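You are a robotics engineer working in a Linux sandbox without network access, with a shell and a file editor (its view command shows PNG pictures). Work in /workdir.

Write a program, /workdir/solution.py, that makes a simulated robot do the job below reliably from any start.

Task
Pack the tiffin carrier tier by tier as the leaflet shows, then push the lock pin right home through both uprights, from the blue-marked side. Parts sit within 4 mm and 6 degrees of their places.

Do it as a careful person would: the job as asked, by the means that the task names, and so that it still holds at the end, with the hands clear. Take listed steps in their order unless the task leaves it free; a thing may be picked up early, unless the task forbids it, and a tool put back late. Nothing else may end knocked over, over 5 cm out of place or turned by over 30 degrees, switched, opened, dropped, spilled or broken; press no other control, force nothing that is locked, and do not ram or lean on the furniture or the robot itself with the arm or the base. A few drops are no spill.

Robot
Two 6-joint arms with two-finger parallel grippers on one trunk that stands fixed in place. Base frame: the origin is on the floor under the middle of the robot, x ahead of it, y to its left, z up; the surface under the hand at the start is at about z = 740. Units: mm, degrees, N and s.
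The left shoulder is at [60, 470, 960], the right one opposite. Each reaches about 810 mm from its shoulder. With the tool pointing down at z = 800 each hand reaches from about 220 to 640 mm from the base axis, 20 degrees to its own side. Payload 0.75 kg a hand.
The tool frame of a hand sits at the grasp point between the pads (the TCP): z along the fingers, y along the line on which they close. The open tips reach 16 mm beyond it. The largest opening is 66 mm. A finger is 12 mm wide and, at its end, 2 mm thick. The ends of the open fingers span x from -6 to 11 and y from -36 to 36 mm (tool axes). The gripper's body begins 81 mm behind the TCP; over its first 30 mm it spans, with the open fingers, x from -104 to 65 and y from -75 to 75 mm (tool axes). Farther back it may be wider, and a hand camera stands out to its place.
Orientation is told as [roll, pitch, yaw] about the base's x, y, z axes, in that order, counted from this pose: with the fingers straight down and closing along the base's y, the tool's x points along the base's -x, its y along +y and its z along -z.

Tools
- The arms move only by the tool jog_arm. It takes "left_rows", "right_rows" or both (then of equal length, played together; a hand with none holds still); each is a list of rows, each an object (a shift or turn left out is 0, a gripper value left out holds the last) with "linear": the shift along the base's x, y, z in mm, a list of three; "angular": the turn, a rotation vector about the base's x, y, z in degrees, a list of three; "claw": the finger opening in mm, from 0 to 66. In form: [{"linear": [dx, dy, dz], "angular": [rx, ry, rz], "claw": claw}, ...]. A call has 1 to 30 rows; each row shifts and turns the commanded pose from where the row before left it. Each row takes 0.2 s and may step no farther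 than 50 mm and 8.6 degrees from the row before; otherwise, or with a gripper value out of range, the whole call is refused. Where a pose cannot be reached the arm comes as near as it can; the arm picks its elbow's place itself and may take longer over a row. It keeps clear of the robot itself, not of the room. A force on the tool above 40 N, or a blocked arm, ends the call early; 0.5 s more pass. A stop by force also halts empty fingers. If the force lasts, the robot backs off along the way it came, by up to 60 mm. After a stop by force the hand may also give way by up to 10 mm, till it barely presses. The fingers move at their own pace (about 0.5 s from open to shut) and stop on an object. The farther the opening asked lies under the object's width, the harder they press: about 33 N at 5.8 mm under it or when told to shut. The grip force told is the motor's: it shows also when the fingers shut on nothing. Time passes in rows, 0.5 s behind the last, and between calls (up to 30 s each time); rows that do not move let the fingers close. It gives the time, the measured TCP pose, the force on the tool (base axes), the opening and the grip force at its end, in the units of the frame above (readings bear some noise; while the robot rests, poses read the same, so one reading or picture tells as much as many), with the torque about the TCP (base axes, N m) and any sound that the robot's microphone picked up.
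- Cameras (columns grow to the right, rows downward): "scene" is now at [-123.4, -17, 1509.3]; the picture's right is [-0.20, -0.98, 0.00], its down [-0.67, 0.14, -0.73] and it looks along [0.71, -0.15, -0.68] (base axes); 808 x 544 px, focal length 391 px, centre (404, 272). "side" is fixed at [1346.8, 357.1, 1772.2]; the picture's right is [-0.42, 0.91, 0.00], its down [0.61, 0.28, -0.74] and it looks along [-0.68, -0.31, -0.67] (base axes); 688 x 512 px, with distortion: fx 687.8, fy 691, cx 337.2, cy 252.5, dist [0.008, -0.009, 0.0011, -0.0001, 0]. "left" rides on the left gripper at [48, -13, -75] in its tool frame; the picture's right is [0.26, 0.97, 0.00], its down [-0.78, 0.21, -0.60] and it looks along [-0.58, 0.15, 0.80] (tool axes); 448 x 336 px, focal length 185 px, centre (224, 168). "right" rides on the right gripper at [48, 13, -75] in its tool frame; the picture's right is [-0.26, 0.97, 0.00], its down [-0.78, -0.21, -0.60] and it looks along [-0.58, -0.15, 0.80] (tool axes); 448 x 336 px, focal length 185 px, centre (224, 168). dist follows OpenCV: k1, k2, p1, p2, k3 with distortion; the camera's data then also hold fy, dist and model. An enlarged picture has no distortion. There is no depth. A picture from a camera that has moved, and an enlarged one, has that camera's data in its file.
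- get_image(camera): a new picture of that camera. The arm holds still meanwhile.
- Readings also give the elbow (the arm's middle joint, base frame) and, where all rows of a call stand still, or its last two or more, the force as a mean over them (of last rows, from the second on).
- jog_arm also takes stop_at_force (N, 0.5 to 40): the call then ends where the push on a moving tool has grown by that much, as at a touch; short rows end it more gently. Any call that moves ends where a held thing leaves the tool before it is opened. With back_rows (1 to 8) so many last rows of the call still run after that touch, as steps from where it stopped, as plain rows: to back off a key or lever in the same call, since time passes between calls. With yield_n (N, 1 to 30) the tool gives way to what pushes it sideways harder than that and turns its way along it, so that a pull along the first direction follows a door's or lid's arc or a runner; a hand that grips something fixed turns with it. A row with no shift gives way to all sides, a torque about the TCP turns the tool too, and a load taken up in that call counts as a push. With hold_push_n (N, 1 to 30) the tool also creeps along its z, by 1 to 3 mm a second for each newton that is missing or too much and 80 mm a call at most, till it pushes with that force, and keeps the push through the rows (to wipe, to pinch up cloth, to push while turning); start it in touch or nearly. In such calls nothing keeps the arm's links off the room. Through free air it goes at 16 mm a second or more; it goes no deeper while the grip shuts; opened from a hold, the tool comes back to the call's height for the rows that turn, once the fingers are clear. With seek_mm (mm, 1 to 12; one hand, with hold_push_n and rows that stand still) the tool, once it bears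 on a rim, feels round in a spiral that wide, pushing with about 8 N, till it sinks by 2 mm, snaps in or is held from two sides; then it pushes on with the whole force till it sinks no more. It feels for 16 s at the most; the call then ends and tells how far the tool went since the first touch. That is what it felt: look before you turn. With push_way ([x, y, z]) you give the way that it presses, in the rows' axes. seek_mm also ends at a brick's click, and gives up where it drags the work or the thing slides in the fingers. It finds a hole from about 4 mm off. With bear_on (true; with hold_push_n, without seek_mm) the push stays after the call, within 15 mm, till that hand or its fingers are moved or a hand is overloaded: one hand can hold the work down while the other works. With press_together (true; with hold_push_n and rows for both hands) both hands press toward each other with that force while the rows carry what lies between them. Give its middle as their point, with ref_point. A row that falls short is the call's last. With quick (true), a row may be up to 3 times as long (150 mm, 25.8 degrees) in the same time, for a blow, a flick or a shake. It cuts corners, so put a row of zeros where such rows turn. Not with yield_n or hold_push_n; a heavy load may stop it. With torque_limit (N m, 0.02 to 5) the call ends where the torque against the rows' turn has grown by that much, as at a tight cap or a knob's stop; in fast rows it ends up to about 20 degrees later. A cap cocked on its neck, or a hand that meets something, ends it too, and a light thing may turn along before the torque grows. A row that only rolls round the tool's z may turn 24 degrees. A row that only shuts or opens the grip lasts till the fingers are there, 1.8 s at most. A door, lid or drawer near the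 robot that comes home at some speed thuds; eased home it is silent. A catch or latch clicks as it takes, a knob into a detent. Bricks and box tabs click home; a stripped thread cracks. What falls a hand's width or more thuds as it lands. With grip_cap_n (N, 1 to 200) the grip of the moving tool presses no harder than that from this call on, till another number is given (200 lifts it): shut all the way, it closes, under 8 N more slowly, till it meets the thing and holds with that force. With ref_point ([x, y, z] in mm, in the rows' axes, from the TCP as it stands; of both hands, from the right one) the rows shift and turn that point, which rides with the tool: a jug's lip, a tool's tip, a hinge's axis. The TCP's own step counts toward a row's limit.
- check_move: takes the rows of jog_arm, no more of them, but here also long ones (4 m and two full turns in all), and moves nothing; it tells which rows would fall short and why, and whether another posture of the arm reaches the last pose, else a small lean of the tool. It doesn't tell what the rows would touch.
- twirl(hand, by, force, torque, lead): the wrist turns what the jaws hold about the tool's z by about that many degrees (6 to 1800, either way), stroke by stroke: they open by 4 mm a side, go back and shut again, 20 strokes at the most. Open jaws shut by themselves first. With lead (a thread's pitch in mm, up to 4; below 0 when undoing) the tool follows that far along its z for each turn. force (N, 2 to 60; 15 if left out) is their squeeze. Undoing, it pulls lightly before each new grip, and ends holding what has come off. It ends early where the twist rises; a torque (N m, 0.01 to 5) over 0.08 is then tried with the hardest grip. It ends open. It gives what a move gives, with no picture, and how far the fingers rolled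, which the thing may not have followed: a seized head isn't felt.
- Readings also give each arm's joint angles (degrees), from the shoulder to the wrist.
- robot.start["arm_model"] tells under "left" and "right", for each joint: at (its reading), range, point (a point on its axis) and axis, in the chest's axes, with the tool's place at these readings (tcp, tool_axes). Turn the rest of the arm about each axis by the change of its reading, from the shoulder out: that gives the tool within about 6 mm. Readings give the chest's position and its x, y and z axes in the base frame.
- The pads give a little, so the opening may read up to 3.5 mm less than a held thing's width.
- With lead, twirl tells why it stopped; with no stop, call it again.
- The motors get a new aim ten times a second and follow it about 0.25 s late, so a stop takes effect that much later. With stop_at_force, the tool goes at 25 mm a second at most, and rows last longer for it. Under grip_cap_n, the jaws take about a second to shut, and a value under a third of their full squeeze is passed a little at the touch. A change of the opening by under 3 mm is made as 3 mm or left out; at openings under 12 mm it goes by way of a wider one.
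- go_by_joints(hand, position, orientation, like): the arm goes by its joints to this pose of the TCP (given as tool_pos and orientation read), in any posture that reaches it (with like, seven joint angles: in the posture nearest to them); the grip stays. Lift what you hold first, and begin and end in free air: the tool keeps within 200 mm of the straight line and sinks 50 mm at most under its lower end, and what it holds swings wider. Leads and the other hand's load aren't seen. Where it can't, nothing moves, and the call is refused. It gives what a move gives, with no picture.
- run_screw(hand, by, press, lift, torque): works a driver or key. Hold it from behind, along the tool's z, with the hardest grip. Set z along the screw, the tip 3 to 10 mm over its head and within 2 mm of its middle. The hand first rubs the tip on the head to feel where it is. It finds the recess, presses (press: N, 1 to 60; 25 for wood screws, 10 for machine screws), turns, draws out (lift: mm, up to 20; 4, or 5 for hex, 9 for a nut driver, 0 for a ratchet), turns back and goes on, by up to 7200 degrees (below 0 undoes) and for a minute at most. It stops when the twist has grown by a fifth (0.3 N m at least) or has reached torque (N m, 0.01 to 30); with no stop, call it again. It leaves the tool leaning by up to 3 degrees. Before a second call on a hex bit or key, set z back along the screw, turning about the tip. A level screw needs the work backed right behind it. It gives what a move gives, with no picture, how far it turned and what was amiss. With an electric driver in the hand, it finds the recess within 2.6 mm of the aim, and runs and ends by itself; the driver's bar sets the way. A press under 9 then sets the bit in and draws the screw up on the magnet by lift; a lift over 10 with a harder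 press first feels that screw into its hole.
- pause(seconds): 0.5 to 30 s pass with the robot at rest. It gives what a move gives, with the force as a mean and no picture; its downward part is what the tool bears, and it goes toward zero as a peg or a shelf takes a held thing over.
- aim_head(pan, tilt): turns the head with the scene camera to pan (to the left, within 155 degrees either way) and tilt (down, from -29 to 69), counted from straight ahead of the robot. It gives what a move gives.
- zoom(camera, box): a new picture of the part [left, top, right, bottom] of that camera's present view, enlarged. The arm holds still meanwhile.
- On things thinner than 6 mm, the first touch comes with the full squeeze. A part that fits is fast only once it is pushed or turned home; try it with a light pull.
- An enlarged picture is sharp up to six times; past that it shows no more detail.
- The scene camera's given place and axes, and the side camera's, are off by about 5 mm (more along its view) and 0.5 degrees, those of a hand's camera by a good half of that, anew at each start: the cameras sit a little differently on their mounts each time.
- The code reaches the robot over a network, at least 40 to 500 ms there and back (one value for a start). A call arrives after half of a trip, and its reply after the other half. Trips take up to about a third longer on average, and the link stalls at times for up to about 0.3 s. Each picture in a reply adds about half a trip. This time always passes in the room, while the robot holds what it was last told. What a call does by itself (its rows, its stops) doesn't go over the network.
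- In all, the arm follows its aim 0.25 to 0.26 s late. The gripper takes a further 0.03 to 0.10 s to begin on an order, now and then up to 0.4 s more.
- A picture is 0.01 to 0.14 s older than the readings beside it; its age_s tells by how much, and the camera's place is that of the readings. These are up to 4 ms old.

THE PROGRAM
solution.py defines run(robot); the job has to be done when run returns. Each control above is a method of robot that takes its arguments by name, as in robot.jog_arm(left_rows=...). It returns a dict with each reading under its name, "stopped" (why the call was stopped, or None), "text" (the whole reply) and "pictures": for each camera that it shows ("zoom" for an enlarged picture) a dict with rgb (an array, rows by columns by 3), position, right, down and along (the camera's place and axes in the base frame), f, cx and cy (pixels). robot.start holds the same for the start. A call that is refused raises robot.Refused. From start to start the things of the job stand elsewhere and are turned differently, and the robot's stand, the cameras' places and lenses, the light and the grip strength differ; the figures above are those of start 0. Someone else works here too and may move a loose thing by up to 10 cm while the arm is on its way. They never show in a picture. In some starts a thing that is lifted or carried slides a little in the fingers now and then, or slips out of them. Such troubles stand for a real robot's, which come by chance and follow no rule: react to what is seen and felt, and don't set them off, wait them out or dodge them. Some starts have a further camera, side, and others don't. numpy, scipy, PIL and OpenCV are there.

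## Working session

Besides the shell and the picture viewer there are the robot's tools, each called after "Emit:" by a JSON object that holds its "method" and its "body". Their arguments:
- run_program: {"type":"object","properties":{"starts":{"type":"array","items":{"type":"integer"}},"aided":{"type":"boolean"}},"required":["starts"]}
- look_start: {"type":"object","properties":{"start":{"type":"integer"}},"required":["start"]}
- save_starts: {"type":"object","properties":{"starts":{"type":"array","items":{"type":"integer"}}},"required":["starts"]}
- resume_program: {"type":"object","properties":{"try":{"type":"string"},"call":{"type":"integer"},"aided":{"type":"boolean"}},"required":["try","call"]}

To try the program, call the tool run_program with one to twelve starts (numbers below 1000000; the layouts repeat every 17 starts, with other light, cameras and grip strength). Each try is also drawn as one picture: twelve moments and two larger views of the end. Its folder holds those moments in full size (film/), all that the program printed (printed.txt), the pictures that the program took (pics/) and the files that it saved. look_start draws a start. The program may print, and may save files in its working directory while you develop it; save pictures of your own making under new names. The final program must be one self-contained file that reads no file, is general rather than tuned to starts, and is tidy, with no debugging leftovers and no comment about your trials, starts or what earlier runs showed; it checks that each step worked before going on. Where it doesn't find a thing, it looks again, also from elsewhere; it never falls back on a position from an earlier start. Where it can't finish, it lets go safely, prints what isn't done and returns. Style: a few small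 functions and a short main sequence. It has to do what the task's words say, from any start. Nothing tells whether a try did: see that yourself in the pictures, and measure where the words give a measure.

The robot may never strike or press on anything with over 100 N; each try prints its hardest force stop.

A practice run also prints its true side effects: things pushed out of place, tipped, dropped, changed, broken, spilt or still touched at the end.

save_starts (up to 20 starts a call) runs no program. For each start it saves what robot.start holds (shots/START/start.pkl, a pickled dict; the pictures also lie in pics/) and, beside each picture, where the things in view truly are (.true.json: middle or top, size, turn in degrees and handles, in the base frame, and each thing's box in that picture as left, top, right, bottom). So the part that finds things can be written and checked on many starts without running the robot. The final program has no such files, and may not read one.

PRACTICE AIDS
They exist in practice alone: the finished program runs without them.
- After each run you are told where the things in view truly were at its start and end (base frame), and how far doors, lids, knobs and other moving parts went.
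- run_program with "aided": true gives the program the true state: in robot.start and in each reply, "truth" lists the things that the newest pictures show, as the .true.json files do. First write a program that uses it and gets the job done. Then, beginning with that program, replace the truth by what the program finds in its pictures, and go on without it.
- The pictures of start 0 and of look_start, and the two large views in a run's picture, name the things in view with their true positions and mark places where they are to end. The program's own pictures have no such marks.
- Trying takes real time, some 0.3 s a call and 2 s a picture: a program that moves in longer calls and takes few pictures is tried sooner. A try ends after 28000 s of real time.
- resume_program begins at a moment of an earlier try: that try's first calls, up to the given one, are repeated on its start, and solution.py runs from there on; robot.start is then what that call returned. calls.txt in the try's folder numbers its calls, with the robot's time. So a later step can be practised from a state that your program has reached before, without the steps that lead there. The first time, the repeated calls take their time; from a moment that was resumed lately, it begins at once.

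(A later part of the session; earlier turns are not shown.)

View /tmp/m212.png

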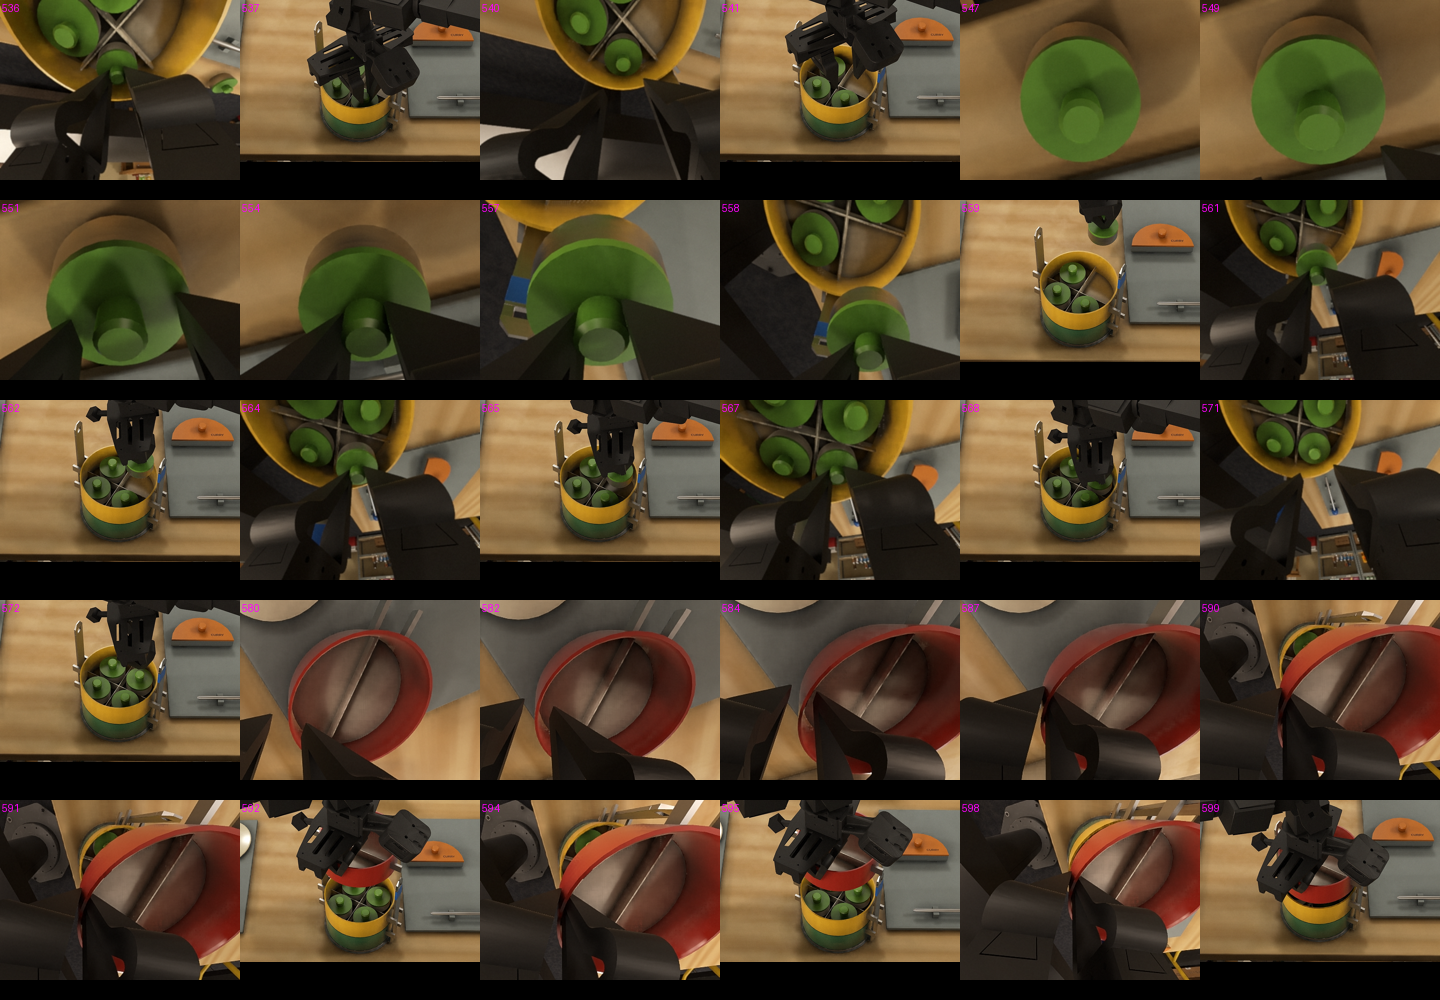

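Emit:
{"method": "run_program", "body": {"starts": [213,231,232,250,217,224,230,248,249,267,234,241], "aided": false}}

```text
start 213: the program ran to its end; ended at 1138 s after 591 calls; force stops 0; side effects: none; picture: runs/053_start213/film.png
truly, at the start (base frame, mm): tiffin frame middle [453.0, -14.0, 829.0], turned 13.0 degrees; green tier middle [351.0, 189.0, 773.0], turned 43.0 degrees; rice box middle [563.0, -181.0, 766.0], turned 141.0 degrees; rice box middle [537.0, -369.0, 766.0], turned -87.0 degrees; yellow tier middle [355.0, 335.0, 773.0], turned -47.0 degrees; chutney pot middle [697.0, -396.0, 757.0], turned 24.0 degrees; chutney pot middle [375.0, -272.0, 766.0], turned -87.0 degrees; chutney pot middle [378.0, -344.0, 766.0], turned -87.0 degrees; chutney pot middle [378.0, -205.0, 766.0], turned 65.0 degrees; red tier middle [501.0, 331.0, 773.0], turned 43.0 degrees; curry box middle [450.0, -235.0, 766.0], turned -87.0 degrees; curry box middle [330.0, -503.0, 757.0], turned -175.0 degrees; tiffin lid middle [497.0, 184.0, 762.0], turned -92.0 degrees; lock pin middle [312.0, -313.0, 761.0], turned 95.0 degrees; pot board middle [424.0, -305.0, 750.0], turned -87.0 degrees; tier board middle [426.0, 260.0, 744.0], turned -92.0 degrees
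truly, at the end (base frame, mm): tiffin frame middle [305.0, -56.0, 829.0], turned -90.0 degrees; green tier middle [305.0, -55.0, 768.0], turned -91.0 degrees; rice box middle [277.0, -55.0, 767.0], turned 89.0 degrees; rice box middle [333.0, -55.0, 767.0], turned -91.0 degrees; yellow tier middle [306.0, -55.0, 811.0], turned -90.0 degrees; chutney pot middle [282.0, -79.0, 810.0], turned -97.0 degrees; chutney pot middle [329.0, -32.0, 810.0], turned -58.0 degrees; chutney pot middle [329.0, -80.0, 810.0], turned -163.0 degrees; chutney pot middle [281.0, -32.0, 810.0], turned 156.0 degrees; red tier middle [305.0, -55.0, 854.0], turned -90.0 degrees; curry box middle [335.0, -55.0, 853.0], turned -90.0 degrees; curry box middle [276.0, -56.0, 853.0], turned 89.0 degrees; tiffin lid middle [305.0, -56.0, 886.0], turned -122.0 degrees; lock pin middle [305.0, -61.0, 903.0], turned -50.0 degrees
The carrier is packed and locked.

start 231: the program ran to its end; ended at 1548 s after 766 calls; force stops 0; side effects: none; picture: runs/053_start231/film.png
truly, at the start (base frame, mm): tiffin frame middle [560.0, -58.0, 829.0], turned 146.0 degrees; green tier middle [376.0, 165.0, 773.0], turned 169.0 degrees; rice box middle [370.0, -151.0, 757.0], turned 177.0 degrees; rice box middle [645.0, -438.0, 762.0], turned -51.0 degrees; yellow tier middle [349.0, 342.0, 773.0], turned 89.0 degrees; chutney pot middle [363.0, 8.0, 757.0], turned -20.0 degrees; chutney pot middle [417.0, -306.0, 766.0], turned 178.0 degrees; chutney pot middle [495.0, -369.0, 766.0], turned 1.0 degrees; chutney pot middle [344.0, -498.0, 757.0], turned 127.0 degrees; red tier middle [554.0, 330.0, 773.0], turned 40.0 degrees; curry box middle [504.0, -251.0, 766.0],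 turned -90.0 degrees; curry box middle [512.0, -494.0, 762.0], turned 96.0 degrees; tiffin lid middle [540.0, 185.0, 762.0], turned -95.0 degrees; lock pin middle [363.0, -322.0, 761.0], turned 91.0 degrees; pot board middle [475.0, -320.0, 750.0], turned -90.0 degrees; tier board middle [475.0, 265.0, 744.0], turned -95.0 degrees
truly, at the end (base frame, mm): tiffin frame middle [358.0, -38.0, 829.0], turned -119.0 degrees; green tier middle [358.0, -37.0, 768.0], turned 62.0 degrees; rice box middle [332.0, -24.0, 767.0], turned 62.0 degrees; rice box middle [384.0, -52.0, 767.0], turned -118.0 degrees; yellow tier middle [359.0, -37.0, 811.0], turned 61.0 degrees; chutney pot middle [391.0, -28.0, 810.0], turned -35.0 degrees; chutney pot middle [349.0, -5.0, 810.0], turned -119.0 degrees; chutney pot middle [367.0, -71.0, 810.0], turned -104.0 degrees; chutney pot middle [325.0, -46.0, 810.0], turned -66.0 degrees; red tier middle [358.0, -38.0, 854.0], turned -119.0 degrees; curry box middle [384.0, -52.0, 853.0], turned -119.0 degrees; curry box middle [333.0, -24.0, 853.0], turned 61.0 degrees; tiffin lid middle [359.0, -38.0, 886.0], turned -125.0 degrees; lock pin middle [355.0, -42.0, 903.0], turned -59.0 degrees
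The carrier is packed and locked.

start 232: the program ran to its end; ended at 1214 s after 666 calls; force stops 0; side effects: none; picture: runs/053_start232/film.png
truly, at the start (base frame, mm): tiffin frame middle [435.0, 51.0, 829.0], turned 164.0 degrees; green tier middle [351.0, 246.0, 773.0], turned 42.0 degrees; rice box middle [534.0, -201.0, 766.0], turned -90.0 degrees; rice box middle [534.0, -339.0, 766.0], turned -90.0 degrees; yellow tier middle [360.0, 392.0, 773.0], turned -48.0 degrees; chutney pot middle [578.0, -57.0, 757.0], turned -75.0 degrees; chutney pot middle [377.0, -234.0, 766.0], turned -90.0 degrees; chutney pot middle [377.0, -306.0, 766.0], turned -90.0 degrees; chutney pot middle [686.0, -359.0, 757.0], turned -97.0 degrees; red tier middle [506.0, 383.0, 773.0], turned 42.0 degrees; curry box middle [454.0, -201.0, 766.0], turned -90.0 degrees; curry box middle [372.0, -468.0, 757.0], turned 173.0 degrees; tiffin lid middle [497.0, 237.0, 762.0], turned -93.0 degrees; lock pin middle [313.0, -272.0, 761.0], turned 93.0 degrees; tier board middle [429.0, 315.0, 744.0], turned -93.0 degrees; pot board middle [425.0, -270.0, 750.0], turned -90.0 degrees
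truly, at the end (base frame, mm): tiffin frame middle [334.0, -5.0, 829.0], turned -119.0 degrees; green tier middle [335.0, -6.0, 768.0], turned -119.0 degrees; rice box middle [308.0, 9.0, 767.0], turned 61.0 degrees; rice box middle [360.0, -19.0, 767.0], turned -119.0 degrees; yellow tier middle [334.0, -6.0, 811.0], turned -119.0 degrees; chutney pot middle [343.0, -39.0, 810.0], turned -120.0 degrees; chutney pot middle [367.0, 3.0, 810.0], turned -89.0 degrees; chutney pot middle [324.0, 26.0, 810.0], turned -45.0 degrees; chutney pot middle [300.0, -16.0, 810.0], turned 83.0 degrees; red tier middle [333.0, -7.0, 854.0], turned -119.0 degrees; curry box middle [308.0, 8.0, 853.0], turned 61.0 degrees; curry box middle [360.0, -21.0, 853.0], turned -120.0 degrees; tiffin lid middle [334.0, -7.0, 886.0], turned -123.0 degrees; lock pin middle [331.0, -10.0, 903.0], turned -148.0 degrees
The carrier is packed and locked.

start 250: the program ran to its end; ended at 1130 s after 613 calls; force stops 0; side effects: tiffin chutney1 on the floor; picture: runs/053_start250/film.png
truly, at the start (base frame, mm): tiffin frame middle [552.0, 115.0, 829.0], turned 178.0 degrees; green tier middle [388.0, 299.0, 773.0], turned -100.0 degrees; rice box middle [417.0, -23.0, 765.0], turned 93.0 degrees; rice box middle [637.0, -304.0, 763.0], turned -22.0 degrees; yellow tier middle [397.0, 548.0, 773.0], turned -86.0 degrees; chutney pot middle [419.0, 120.0, 757.0], turned -89.0 degrees; chutney pot middle [427.0, -134.0, 766.0], turned -90.0 degrees; chutney pot middle [427.0, -206.0, 766.0], turned -90.0 degrees; chutney pot middle [453.0, -389.0, 757.0], turned 29.0 degrees; red tier middle [589.0, 478.0, 773.0], turned 41.0 degrees; curry box middle [504.0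, -101.0, 766.0], turned -90.0 degrees; curry box middle [504.0, -239.0, 766.0], turned -90.0 degrees; tiffin lid middle [578.0, 332.0, 762.0], turned -94.0 degrees; lock pin middle [363.0, -172.0, 761.0], turned 95.0 degrees; pot board middle [475.0, -170.0, 750.0], turned -90.0 degrees; tier board middle [511.0, 411.0, 744.0], turned -94.0 degrees
truly, at the end (base frame, mm): tiffin frame middle [346.0, 38.0, 829.0], turned -120.0 degrees; green tier middle [346.0, 37.0, 768.0], turned -120.0 degrees; rice box middle [320.0, 51.0, 767.0], turned 61.0 degrees; rice box middle [373.0, 24.0, 767.0], turned -119.0 degrees; yellow tier middle [346.0, 38.0, 811.0], turned 61.0 degrees; chutney pot middle [379.0, 46.0, 810.0], turned -14.0 degrees; chutney pot middle [234.0, -511.0, 17.0], turned -130.0 degrees; chutney pot middle [355.0, 6.0, 810.0], turned 136.0 degrees; chutney pot middle [338.0, 71.0, 810.0], turned 103.0 degrees; red tier middle [589.0, 478.0, 773.0], turned 41.0 degrees; curry box middle [504.0, -101.0, 766.0], turned -90.0 degrees; curry box middle [504.0, -239.0, 766.0], turned -90.0 degrees; tiffin lid middle [578.0, 332.0, 762.0], turned -94.0 degrees; lock pin middle [363.0, -172.0, 761.0], turned 90.0 degrees
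Giving up: a chutney pot is nowhere to be seen
Not packed: chutney pot, red tier, curry box, lid, lock pin

start 217: the program ran to its end; ended at 1155 s after 634 calls; force stops 0; side effects: none; picture: runs/053_start217/film.png
truly, at the start (base frame, mm): tiffin frame middle [461.0, 28.0, 829.0], turned -63.0 degrees; green tier middle [352.0, 237.0, 773.0], turned 45.0 degrees; rice box middle [566.0, -240.0, 766.0], turned -160.0 degrees; rice box middle [589.0, -360.0, 764.0], turned 175.0 degrees; yellow tier middle [352.0, 383.0, 773.0], turned -45.0 degrees; chutney pot middle [245.0, -249.0, 757.0], turned -11.0 degrees; chutney pot middle [377.0, -234.0, 766.0], turned -90.0 degrees; chutney pot middle [394.0, -312.0, 766.0], turned -180.0 degrees; chutney pot middle [332.0, -140.0, 766.0], turned -22.0 degrees; red tier middle [498.0, 383.0, 773.0], turned 45.0 degrees; curry box middle [454.0, -201.0, 766.0], turned -90.0 degrees; curry box middle [454.0, -339.0, 766.0], turned -90.0 degrees; tiffin lid middle [498.0, 237.0, 762.0], turned -90.0 degrees; lock pin middle [313.0, -272.0, 761.0], turned 92.0 degrees; pot board middle [425.0, -270.0, 750.0], turned -90.0 degrees; tier board middle [425.0, 310.0, 744.0], turned -90.0 degrees
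truly, at the end (base frame, mm): tiffin frame middle [319.0, -16.0, 829.0], turned -89.0 degrees; green tier middle [319.0, -16.0, 768.0], turned -89.0 degrees; rice box middle [291.0, -16.0, 767.0], turned 90.0 degrees; rice box middle [349.0, -16.0, 767.0], turned -89.0 degrees; yellow tier middle [319.0, -16.0, 811.0], turned -89.0 degrees; chutney pot middle [295.0, -41.0, 810.0], turned 153.0 degrees; chutney pot middle [294.0, 7.0, 810.0], turned 3.0 degrees; chutney pot middle [344.0, -39.0, 810.0], turned 91.0 degrees; chutney pot middle [344.0, 9.0, 810.0], turned -5.0 degrees; red tier middle [320.0, -16.0, 854.0], turned -89.0 degrees; curry box middle [290.0, -16.0, 853.0], turned 91.0 degrees; curry box middle [349.0, -16.0, 853.0], turned -89.0 degrees; tiffin lid middle [319.0, -16.0, 886.0], turned -134.0 degrees; lock pin middle [320.0, -22.0, 903.0], turned -49.0 degrees
Looking again: the frame is not under the hand
The carrier is packed and locked.

start 224: the program ran to its end; ended at 1430 s after 746 calls; force stops 0; side effects: none; picture: runs/053_start224/film.png
truly, at the start (base frame, mm): tiffin frame middle [490.0, -77.0, 829.0], turned 11.0 degrees; green tier middle [452.0, 177.0, 773.0], turned 47.0 degrees; rice box middle [634.0, -54.0, 757.0], turned 85.0 degrees; rice box middle [655.0, -413.0, 762.0], turned -174.0 degrees; yellow tier middle [446.0, 323.0, 773.0], turned -43.0 degrees; chutney pot middle [631.0, -324.0, 762.0], turned -22.0 degrees; chutney pot middle [427.0, -284.0, 766.0], turned -90.0 degrees; chutney pot middle [440.0, -344.0, 766.0], turned -2.0 degrees; chutney pot middle [665.0, -219.0, 757.0], turned 62.0 degrees; red tier middle [592.0, 329.0, 773.0], turned 47.0 degrees; curry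 box middle [504.0, -251.0, 766.0], turned -90.0 degrees; curry box middle [464.0, -516.0, 757.0], turned -28.0 degrees; tiffin lid middle [598.0, 182.0, 762.0], turned -88.0 degrees; lock pin middle [363.0, -322.0, 761.0], turned 91.0 degrees; pot board middle [475.0, -320.0, 750.0], turned -90.0 degrees; tier board middle [522.0, 253.0, 744.0], turned -88.0 degrees
truly, at the end (base frame, mm): tiffin frame middle [345.0, -54.0, 829.0], turned -90.0 degrees; green tier middle [344.0, -53.0, 768.0], turned 90.0 degrees; rice box middle [316.0, -54.0, 767.0], turned 90.0 degrees; rice box middle [372.0, -53.0, 767.0], turned -90.0 degrees; yellow tier middle [345.0, -54.0, 811.0], turned -90.0 degrees; chutney pot middle [322.0, -30.0, 810.0], turned 100.0 degrees; chutney pot middle [321.0, -79.0, 810.0], turned 152.0 degrees; chutney pot middle [370.0, -30.0, 810.0], turned 28.0 degrees; chutney pot middle [369.0, -78.0, 810.0], turned 3.0 degrees; red tier middle [344.0, -54.0, 854.0], turned -90.0 degrees; curry box middle [375.0, -55.0, 853.0], turned -90.0 degrees; curry box middle [315.0, -55.0, 853.0], turned 91.0 degrees; tiffin lid middle [345.0, -54.0, 886.0], turned -134.0 degrees; lock pin middle [346.0, -60.0, 903.0], turned -125.0 degrees
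Looking again: the right arm was stopped: stopped in row 11 (right hand): the held thing left the tool; the commanded pose is now the measured one
Looking again: the chutney pot is not under the hand
The carrier is packed and locked.

start 230: the program ran to its end; ended at 1432 s after 686 calls; force stops 0; side effects: none; picture: runs/053_start230/film.png
truly, at the start (base frame, mm): tiffin frame middle [453.0, -14.0, 829.0], turned 13.0 degrees; green tier middle [351.0, 189.0, 773.0], turned 43.0 degrees; rice box middle [563.0, -181.0, 766.0], turned 141.0 degrees; rice box middle [537.0, -369.0, 766.0], turned -87.0 degrees; yellow tier middle [355.0, 335.0, 773.0], turned -47.0 degrees; chutney pot middle [697.0, -396.0, 757.0], turned 24.0 degrees; chutney pot middle [375.0, -272.0, 766.0], turned -87.0 degrees; chutney pot middle [378.0, -344.0, 766.0], turned -87.0 degrees; chutney pot middle [378.0, -205.0, 766.0], turned 65.0 degrees; red tier middle [501.0, 331.0, 773.0], turned 43.0 degrees; curry box middle [450.0, -235.0, 766.0], turned -87.0 degrees; curry box middle [330.0, -503.0, 757.0], turned -175.0 degrees; tiffin lid middle [497.0, 184.0, 762.0], turned -92.0 degrees; lock pin middle [312.0, -313.0, 761.0], turned 95.0 degrees; tier board middle [426.0, 260.0, 744.0], turned -92.0 degrees; pot board middle [424.0, -305.0, 750.0], turned -87.0 degrees
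truly, at the end (base frame, mm): tiffin frame middle [308.0, -53.0, 829.0], turned -89.0 degrees; green tier middle [309.0, -52.0, 768.0], turned -89.0 degrees; rice box middle [279.0, -54.0, 767.0], turned 90.0 degrees; rice box middle [338.0, -51.0, 767.0], turned -89.0 degrees; yellow tier middle [309.0, -53.0, 811.0], turned -89.0 degrees; chutney pot middle [285.0, -78.0, 810.0], turned -110.0 degrees; chutney pot middle [334.0, -28.0, 810.0], turned -56.0 degrees; chutney pot middle [333.0, -77.0, 810.0], turned -177.0 degrees; chutney pot middle [285.0, -28.0, 810.0], turned 156.0 degrees; red tier middle [309.0, -52.0, 854.0], turned -90.0 degrees; curry box middle [338.0, -52.0, 853.0], turned -89.0 degrees; curry box middle [280.0, -52.0, 853.0], turned 90.0 degrees; tiffin lid middle [308.0, -52.0, 886.0], turned -121.0 degrees; lock pin middle [309.0, -59.0, 903.0], turned -118.0 degrees
Looking again: the chutney pot is not under the hand
The carrier is packed and locked.

start 248: the program ran to its end; ended at 1545 s after 735 calls; force stops 0; side effects: none; picture: runs/053_start248/film.png
truly, at the start (base frame, mm): tiffin frame middle [560.0, -58.0, 829.0], turned 146.0 degrees; green tier middle [376.0, 165.0, 773.0], turned 169.0 degrees; rice box middle [370.0, -151.0, 757.0], turned 177.0 degrees; rice box middle [645.0, -438.0, 762.0], turned -51.0 degrees; yellow tier middle [349.0, 342.0, 773.0], turned 89.0 degrees; chutney pot middle [363.0, 8.0, 757.0], turned -20.0 degrees; chutney pot middle [417.0, -306.0, 766.0], turned 178.0 degrees; chutney pot middle [495.0, -369.0, 766.0], turned 1.0 degrees; chutney pot middle [344.0, -498.0, 757.0], turned 127.0 degrees; red tier middle [554.0, 330.0, 773.0], turned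 40.0 degrees; curry box middle [504.0, -251.0, 766.0], turned -90.0 degrees; curry box middle [512.0, -494.0, 762.0], turned 96.0 degrees; tiffin lid middle [540.0, 185.0, 762.0], turned -95.0 degrees; lock pin middle [363.0, -322.0, 761.0], turned 91.0 degrees; tier board middle [475.0, 265.0, 744.0], turned -95.0 degrees; pot board middle [475.0, -320.0, 750.0], turned -90.0 degrees
truly, at the end (base frame, mm): tiffin frame middle [361.0, -29.0, 829.0], turned -120.0 degrees; green tier middle [361.0, -29.0, 768.0], turned 61.0 degrees; rice box middle [386.0, -44.0, 767.0], turned -119.0 degrees; rice box middle [336.0, -14.0, 767.0], turned 61.0 degrees; yellow tier middle [361.0, -30.0, 811.0], turned 60.0 degrees; chutney pot middle [329.0, -39.0, 810.0], turned -107.0 degrees; chutney pot middle [351.0, 3.0, 810.0], turned -121.0 degrees; chutney pot middle [394.0, -21.0, 810.0], turned 16.0 degrees; chutney pot middle [370.0, -62.0, 810.0], turned -9.0 degrees; red tier middle [362.0, -29.0, 854.0], turned -120.0 degrees; curry box middle [336.0, -15.0, 853.0], turned 61.0 degrees; curry box middle [386.0, -44.0, 853.0], turned -120.0 degrees; tiffin lid middle [362.0, -30.0, 886.0], turned -125.0 degrees; lock pin middle [358.0, -33.0, 903.0], turned -96.0 degrees
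The carrier is packed and locked.

start 249: the program ran to its end; ended at 1564 s after 696 calls; force stops 0; side effects: none; picture: runs/053_start249/film.png
truly, at the start (base frame, mm): tiffin frame middle [435.0, 51.0, 829.0], turned 164.0 degrees; green tier middle [351.0, 246.0, 773.0], turned 42.0 degrees; rice box middle [534.0, -201.0, 766.0], turned -90.0 degrees; rice box middle [534.0, -339.0, 766.0], turned -90.0 degrees; yellow tier middle [360.0, 392.0, 773.0], turned -48.0 degrees; chutney pot middle [578.0, -57.0, 757.0], turned -75.0 degrees; chutney pot middle [377.0, -234.0, 766.0], turned -90.0 degrees; chutney pot middle [377.0, -306.0, 766.0], turned -90.0 degrees; chutney pot middle [686.0, -359.0, 757.0], turned -97.0 degrees; red tier middle [506.0, 384.0, 773.0], turned 42.0 degrees; curry box middle [454.0, -201.0, 766.0], turned -90.0 degrees; curry box middle [372.0, -468.0, 757.0], turned 173.0 degrees; tiffin lid middle [497.0, 237.0, 762.0], turned -93.0 degrees; lock pin middle [313.0, -272.0, 761.0], turned 93.0 degrees; tier board middle [429.0, 315.0, 744.0], turned -93.0 degrees; pot board middle [425.0, -270.0, 750.0], turned -90.0 degrees
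truly, at the end (base frame, mm): tiffin frame middle [333.0, -6.0, 829.0], turned -120.0 degrees; green tier middle [333.0, -6.0, 768.0], turned -120.0 degrees; rice box middle [359.0, -21.0, 767.0], turned -120.0 degrees; rice box middle [308.0, 9.0, 767.0], turned 60.0 degrees; yellow tier middle [332.0, -6.0, 811.0], turned -120.0 degrees; chutney pot middle [342.0, -40.0, 810.0], turned 164.0 degrees; chutney pot middle [366.0, 3.0, 810.0], turned -89.0 degrees; chutney pot middle [324.0, 27.0, 810.0], turned -27.0 degrees; chutney pot middle [301.0, -14.0, 810.0], turned 84.0 degrees; red tier middle [333.0, -6.0, 854.0], turned -120.0 degrees; curry box middle [309.0, 8.0, 853.0], turned 60.0 degrees; curry box middle [358.0, -21.0, 853.0], turned -121.0 degrees; tiffin lid middle [333.0, -6.0, 886.0], turned -124.0 degrees; lock pin middle [331.0, -11.0, 903.0], turned 179.0 degrees
Looking again: the chutney pot is not under the hand
The carrier is packed and locked.

start 267: the program ran to its end; ended at 1358 s after 764 calls; force stops 0; side effects: none; picture: runs/053_start267/film.png
truly, at the start (base frame, mm): tiffin frame middle [552.0, 115.0, 829.0], turned 178.0 degrees; green tier middle [388.0, 299.0, 773.0], turned -100.0 degrees; rice box middle [417.0, -23.0, 765.0], turned 93.0 degrees; rice box middle [637.0, -304.0, 763.0], turned -22.0 degrees; yellow tier middle [397.0, 548.0, 773.0], turned -86.0 degrees; chutney pot middle [419.0, 120.0, 757.0], turned -89.0 degrees; chutney pot middle [427.0, -134.0, 766.0], turned -90.0 degrees; chutney pot middle [427.0, -206.0, 766.0], turned -90.0 degrees; chutney pot middle [453.0, -389.0, 757.0], turned 29.0 degrees; red tier middle [589.0, 478.0, 773.0], turned 41.0 degrees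; curry box middle [504.0, -101.0, 766.0], turned -90.0 degrees; curry box middle [504.0, -239.0, 766.0], turned -90.0 degrees; tiffin lid middle [578.0, 332.0, 762.0], turned -94.0 degrees; lock pin middle [363.0, -172.0, 761.0], turned 95.0 degrees; pot board middle [475.0, -170.0, 750.0], turned -90.0 degrees; tier board middle [511.0, 411.0, 744.0], turned -94.0 degrees
truly, at the end (base frame, mm): tiffin frame middle [342.0, 46.0, 829.0], turned -120.0 degrees; green tier middle [343.0, 46.0, 768.0], turned -119.0 degrees; rice box middle [317.0, 60.0, 767.0], turned 61.0 degrees; rice box middle [368.0, 30.0, 767.0], turned -119.0 degrees; yellow tier middle [343.0, 45.0, 811.0], turned 61.0 degrees; chutney pot middle [308.0, 36.0, 810.0], turned -133.0 degrees; chutney pot middle [333.0, 78.0, 810.0], turned -43.0 degrees; chutney pot middle [351.0, 12.0, 810.0], turned 166.0 degrees; chutney pot middle [376.0, 54.0, 810.0], turned 56.0 degrees; red tier middle [342.0, 46.0, 854.0], turned -119.0 degrees; curry box middle [368.0, 30.0, 853.0], turned -119.0 degrees; curry box middle [318.0, 60.0, 853.0], turned 60.0 degrees; tiffin lid middle [343.0, 45.0, 886.0], turned -171.0 degrees; lock pin middle [339.0, 41.0, 903.0], turned -86.0 degrees
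Looking again: the lid is not under the hand
The carrier is packed and locked.

start 234: the program ran to its end; ended at 1019 s after 371 calls; force stops 0; side effects: none; picture: runs/053_start234/film.png
truly, at the start (base frame, mm): tiffin frame middle [461.0, 28.0, 829.0], turned -63.0 degrees; green tier middle [352.0, 237.0, 773.0], turned 45.0 degrees; rice box middle [566.0, -240.0, 766.0], turned -160.0 degrees; rice box middle [589.0, -360.0, 764.0], turned 175.0 degrees; yellow tier middle [352.0, 383.0, 773.0], turned -45.0 degrees; chutney pot middle [245.0, -249.0, 757.0], turned -11.0 degrees; chutney pot middle [377.0, -234.0, 766.0], turned -90.0 degrees; chutney pot middle [394.0, -312.0, 766.0], turned -180.0 degrees; chutney pot middle [332.0, -140.0, 766.0], turned -22.0 degrees; red tier middle [498.0, 383.0, 773.0], turned 45.0 degrees; curry box middle [454.0, -201.0, 766.0], turned -90.0 degrees; curry box middle [454.0, -339.0, 766.0], turned -90.0 degrees; tiffin lid middle [498.0, 237.0, 762.0], turned -90.0 degrees; lock pin middle [313.0, -272.0, 761.0], turned 92.0 degrees; tier board middle [425.0, 310.0, 744.0], turned -90.0 degrees; pot board middle [425.0, -270.0, 750.0], turned -90.0 degrees
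truly, at the end (base frame, mm): tiffin frame middle [320.0, -15.0, 829.0], turned -104.0 degrees; green tier middle [320.0, -15.0, 768.0], turned -105.0 degrees; rice box middle [348.0, -22.0, 767.0], turned -105.0 degrees; rice box middle [591.0, -362.0, 763.0], turned 176.0 degrees; yellow tier middle [352.0, 383.0, 773.0], turned -45.0 degrees; chutney pot middle [245.0, -249.0, 757.0], turned -11.0 degrees; chutney pot middle [377.0, -234.0, 766.0], turned -90.0 degrees; chutney pot middle [394.0, -312.0, 766.0], turned -180.0 degrees; chutney pot middle [332.0, -140.0, 766.0], turned -22.0 degrees; red tier middle [498.0, 383.0, 773.0], turned 45.0 degrees; curry box middle [454.0, -201.0, 766.0], turned -90.0 degrees; curry box middle [454.0, -339.0, 766.0], turned -90.0 degrees; tiffin lid middle [498.0, 237.0, 762.0], turned -90.0 degrees; lock pin middle [313.0, -272.0, 761.0], turned 90.0 degrees
Looking again: the right arm was stopped: stopped in row 4 (right hand): the held thing left the tool; the commanded pose is now the measured one
Giving up: a rice box is nowhere to be seen
Not packed: rice box, yellow tier, chutney pot, red tier, curry box, lid, lock pin

start 241: the program ran to its end; ended at 1493 s after 730 calls; force stops 0; side effects: none; picture: runs/053_start241/film.png
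truly, at the start (base frame, mm): tiffin frame middle [490.0, -77.0, 829.0], turned 11.0 degrees; green tier middle [452.0, 177.0, 773.0], turned 47.0 degrees; rice box middle [634.0, -53.0, 757.0], turned 85.0 degrees; rice box middle [655.0, -413.0, 762.0], turned -174.0 degrees; yellow tier middle [446.0, 323.0, 773.0], turned -43.0 degrees; chutney pot middle [631.0, -324.0, 762.0], turned -22.0 degrees; chutney pot middle [427.0, -284.0, 766.0], turned -90.0 degrees; chutney pot middle [440.0, -344.0, 766.0], turned -2.0 degrees; chutney pot middle [665.0, -218.0, 757.0], turned 62.0 degrees; red tier middle [592.0, 329.0, 773.0], turned 47.0 degrees; curry box middle [504.0, -251.0, 766.0], turned -90.0 degrees; curry box middle [464.0, -516.0, 757.0], turned -28.0 degrees; tiffin lid middle [598.0, 183.0, 762.0], turned -88.0 degrees; lock pin middle [363.0, -322.0, 761.0], turned 91.0 degrees; pot board middle [475.0, -320.0, 750.0], turned -90.0 degrees; tier board middle [522.0, 253.0, 744.0], turned -88.0 degrees
truly, at the end (base frame, mm): tiffin frame middle [356.0, -53.0, 829.0], turned -90.0 degrees; green tier middle [357.0, -53.0, 768.0], turned 90.0 degrees; rice box middle [327.0, -53.0, 767.0], turned 89.0 degrees; rice box middle [386.0, -53.0, 767.0], turned -90.0 degrees; yellow tier middle [356.0, -53.0, 811.0], turned -90.0 degrees; chutney pot middle [379.0, -76.0, 810.0], turned -65.0 degrees; chutney pot middle [333.0, -29.0, 810.0], turned -13.0 degrees; chutney pot middle [381.0, -29.0, 810.0], turned 29.0 degrees; chutney pot middle [331.0, -76.0, 810.0], turned -42.0 degrees; red tier middle [356.0, -52.0, 854.0], turned -91.0 degrees; curry box middle [385.0, -54.0, 853.0], turned -90.0 degrees; curry box middle [328.0, -52.0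, 853.0], turned 90.0 degrees; tiffin lid middle [356.0, -53.0, 886.0], turned -133.0 degrees; lock pin middle [357.0, -59.0, 903.0], turned -117.0 degrees
Looking again: the chutney pot is not under the hand
The carrier is packed and locked.
```

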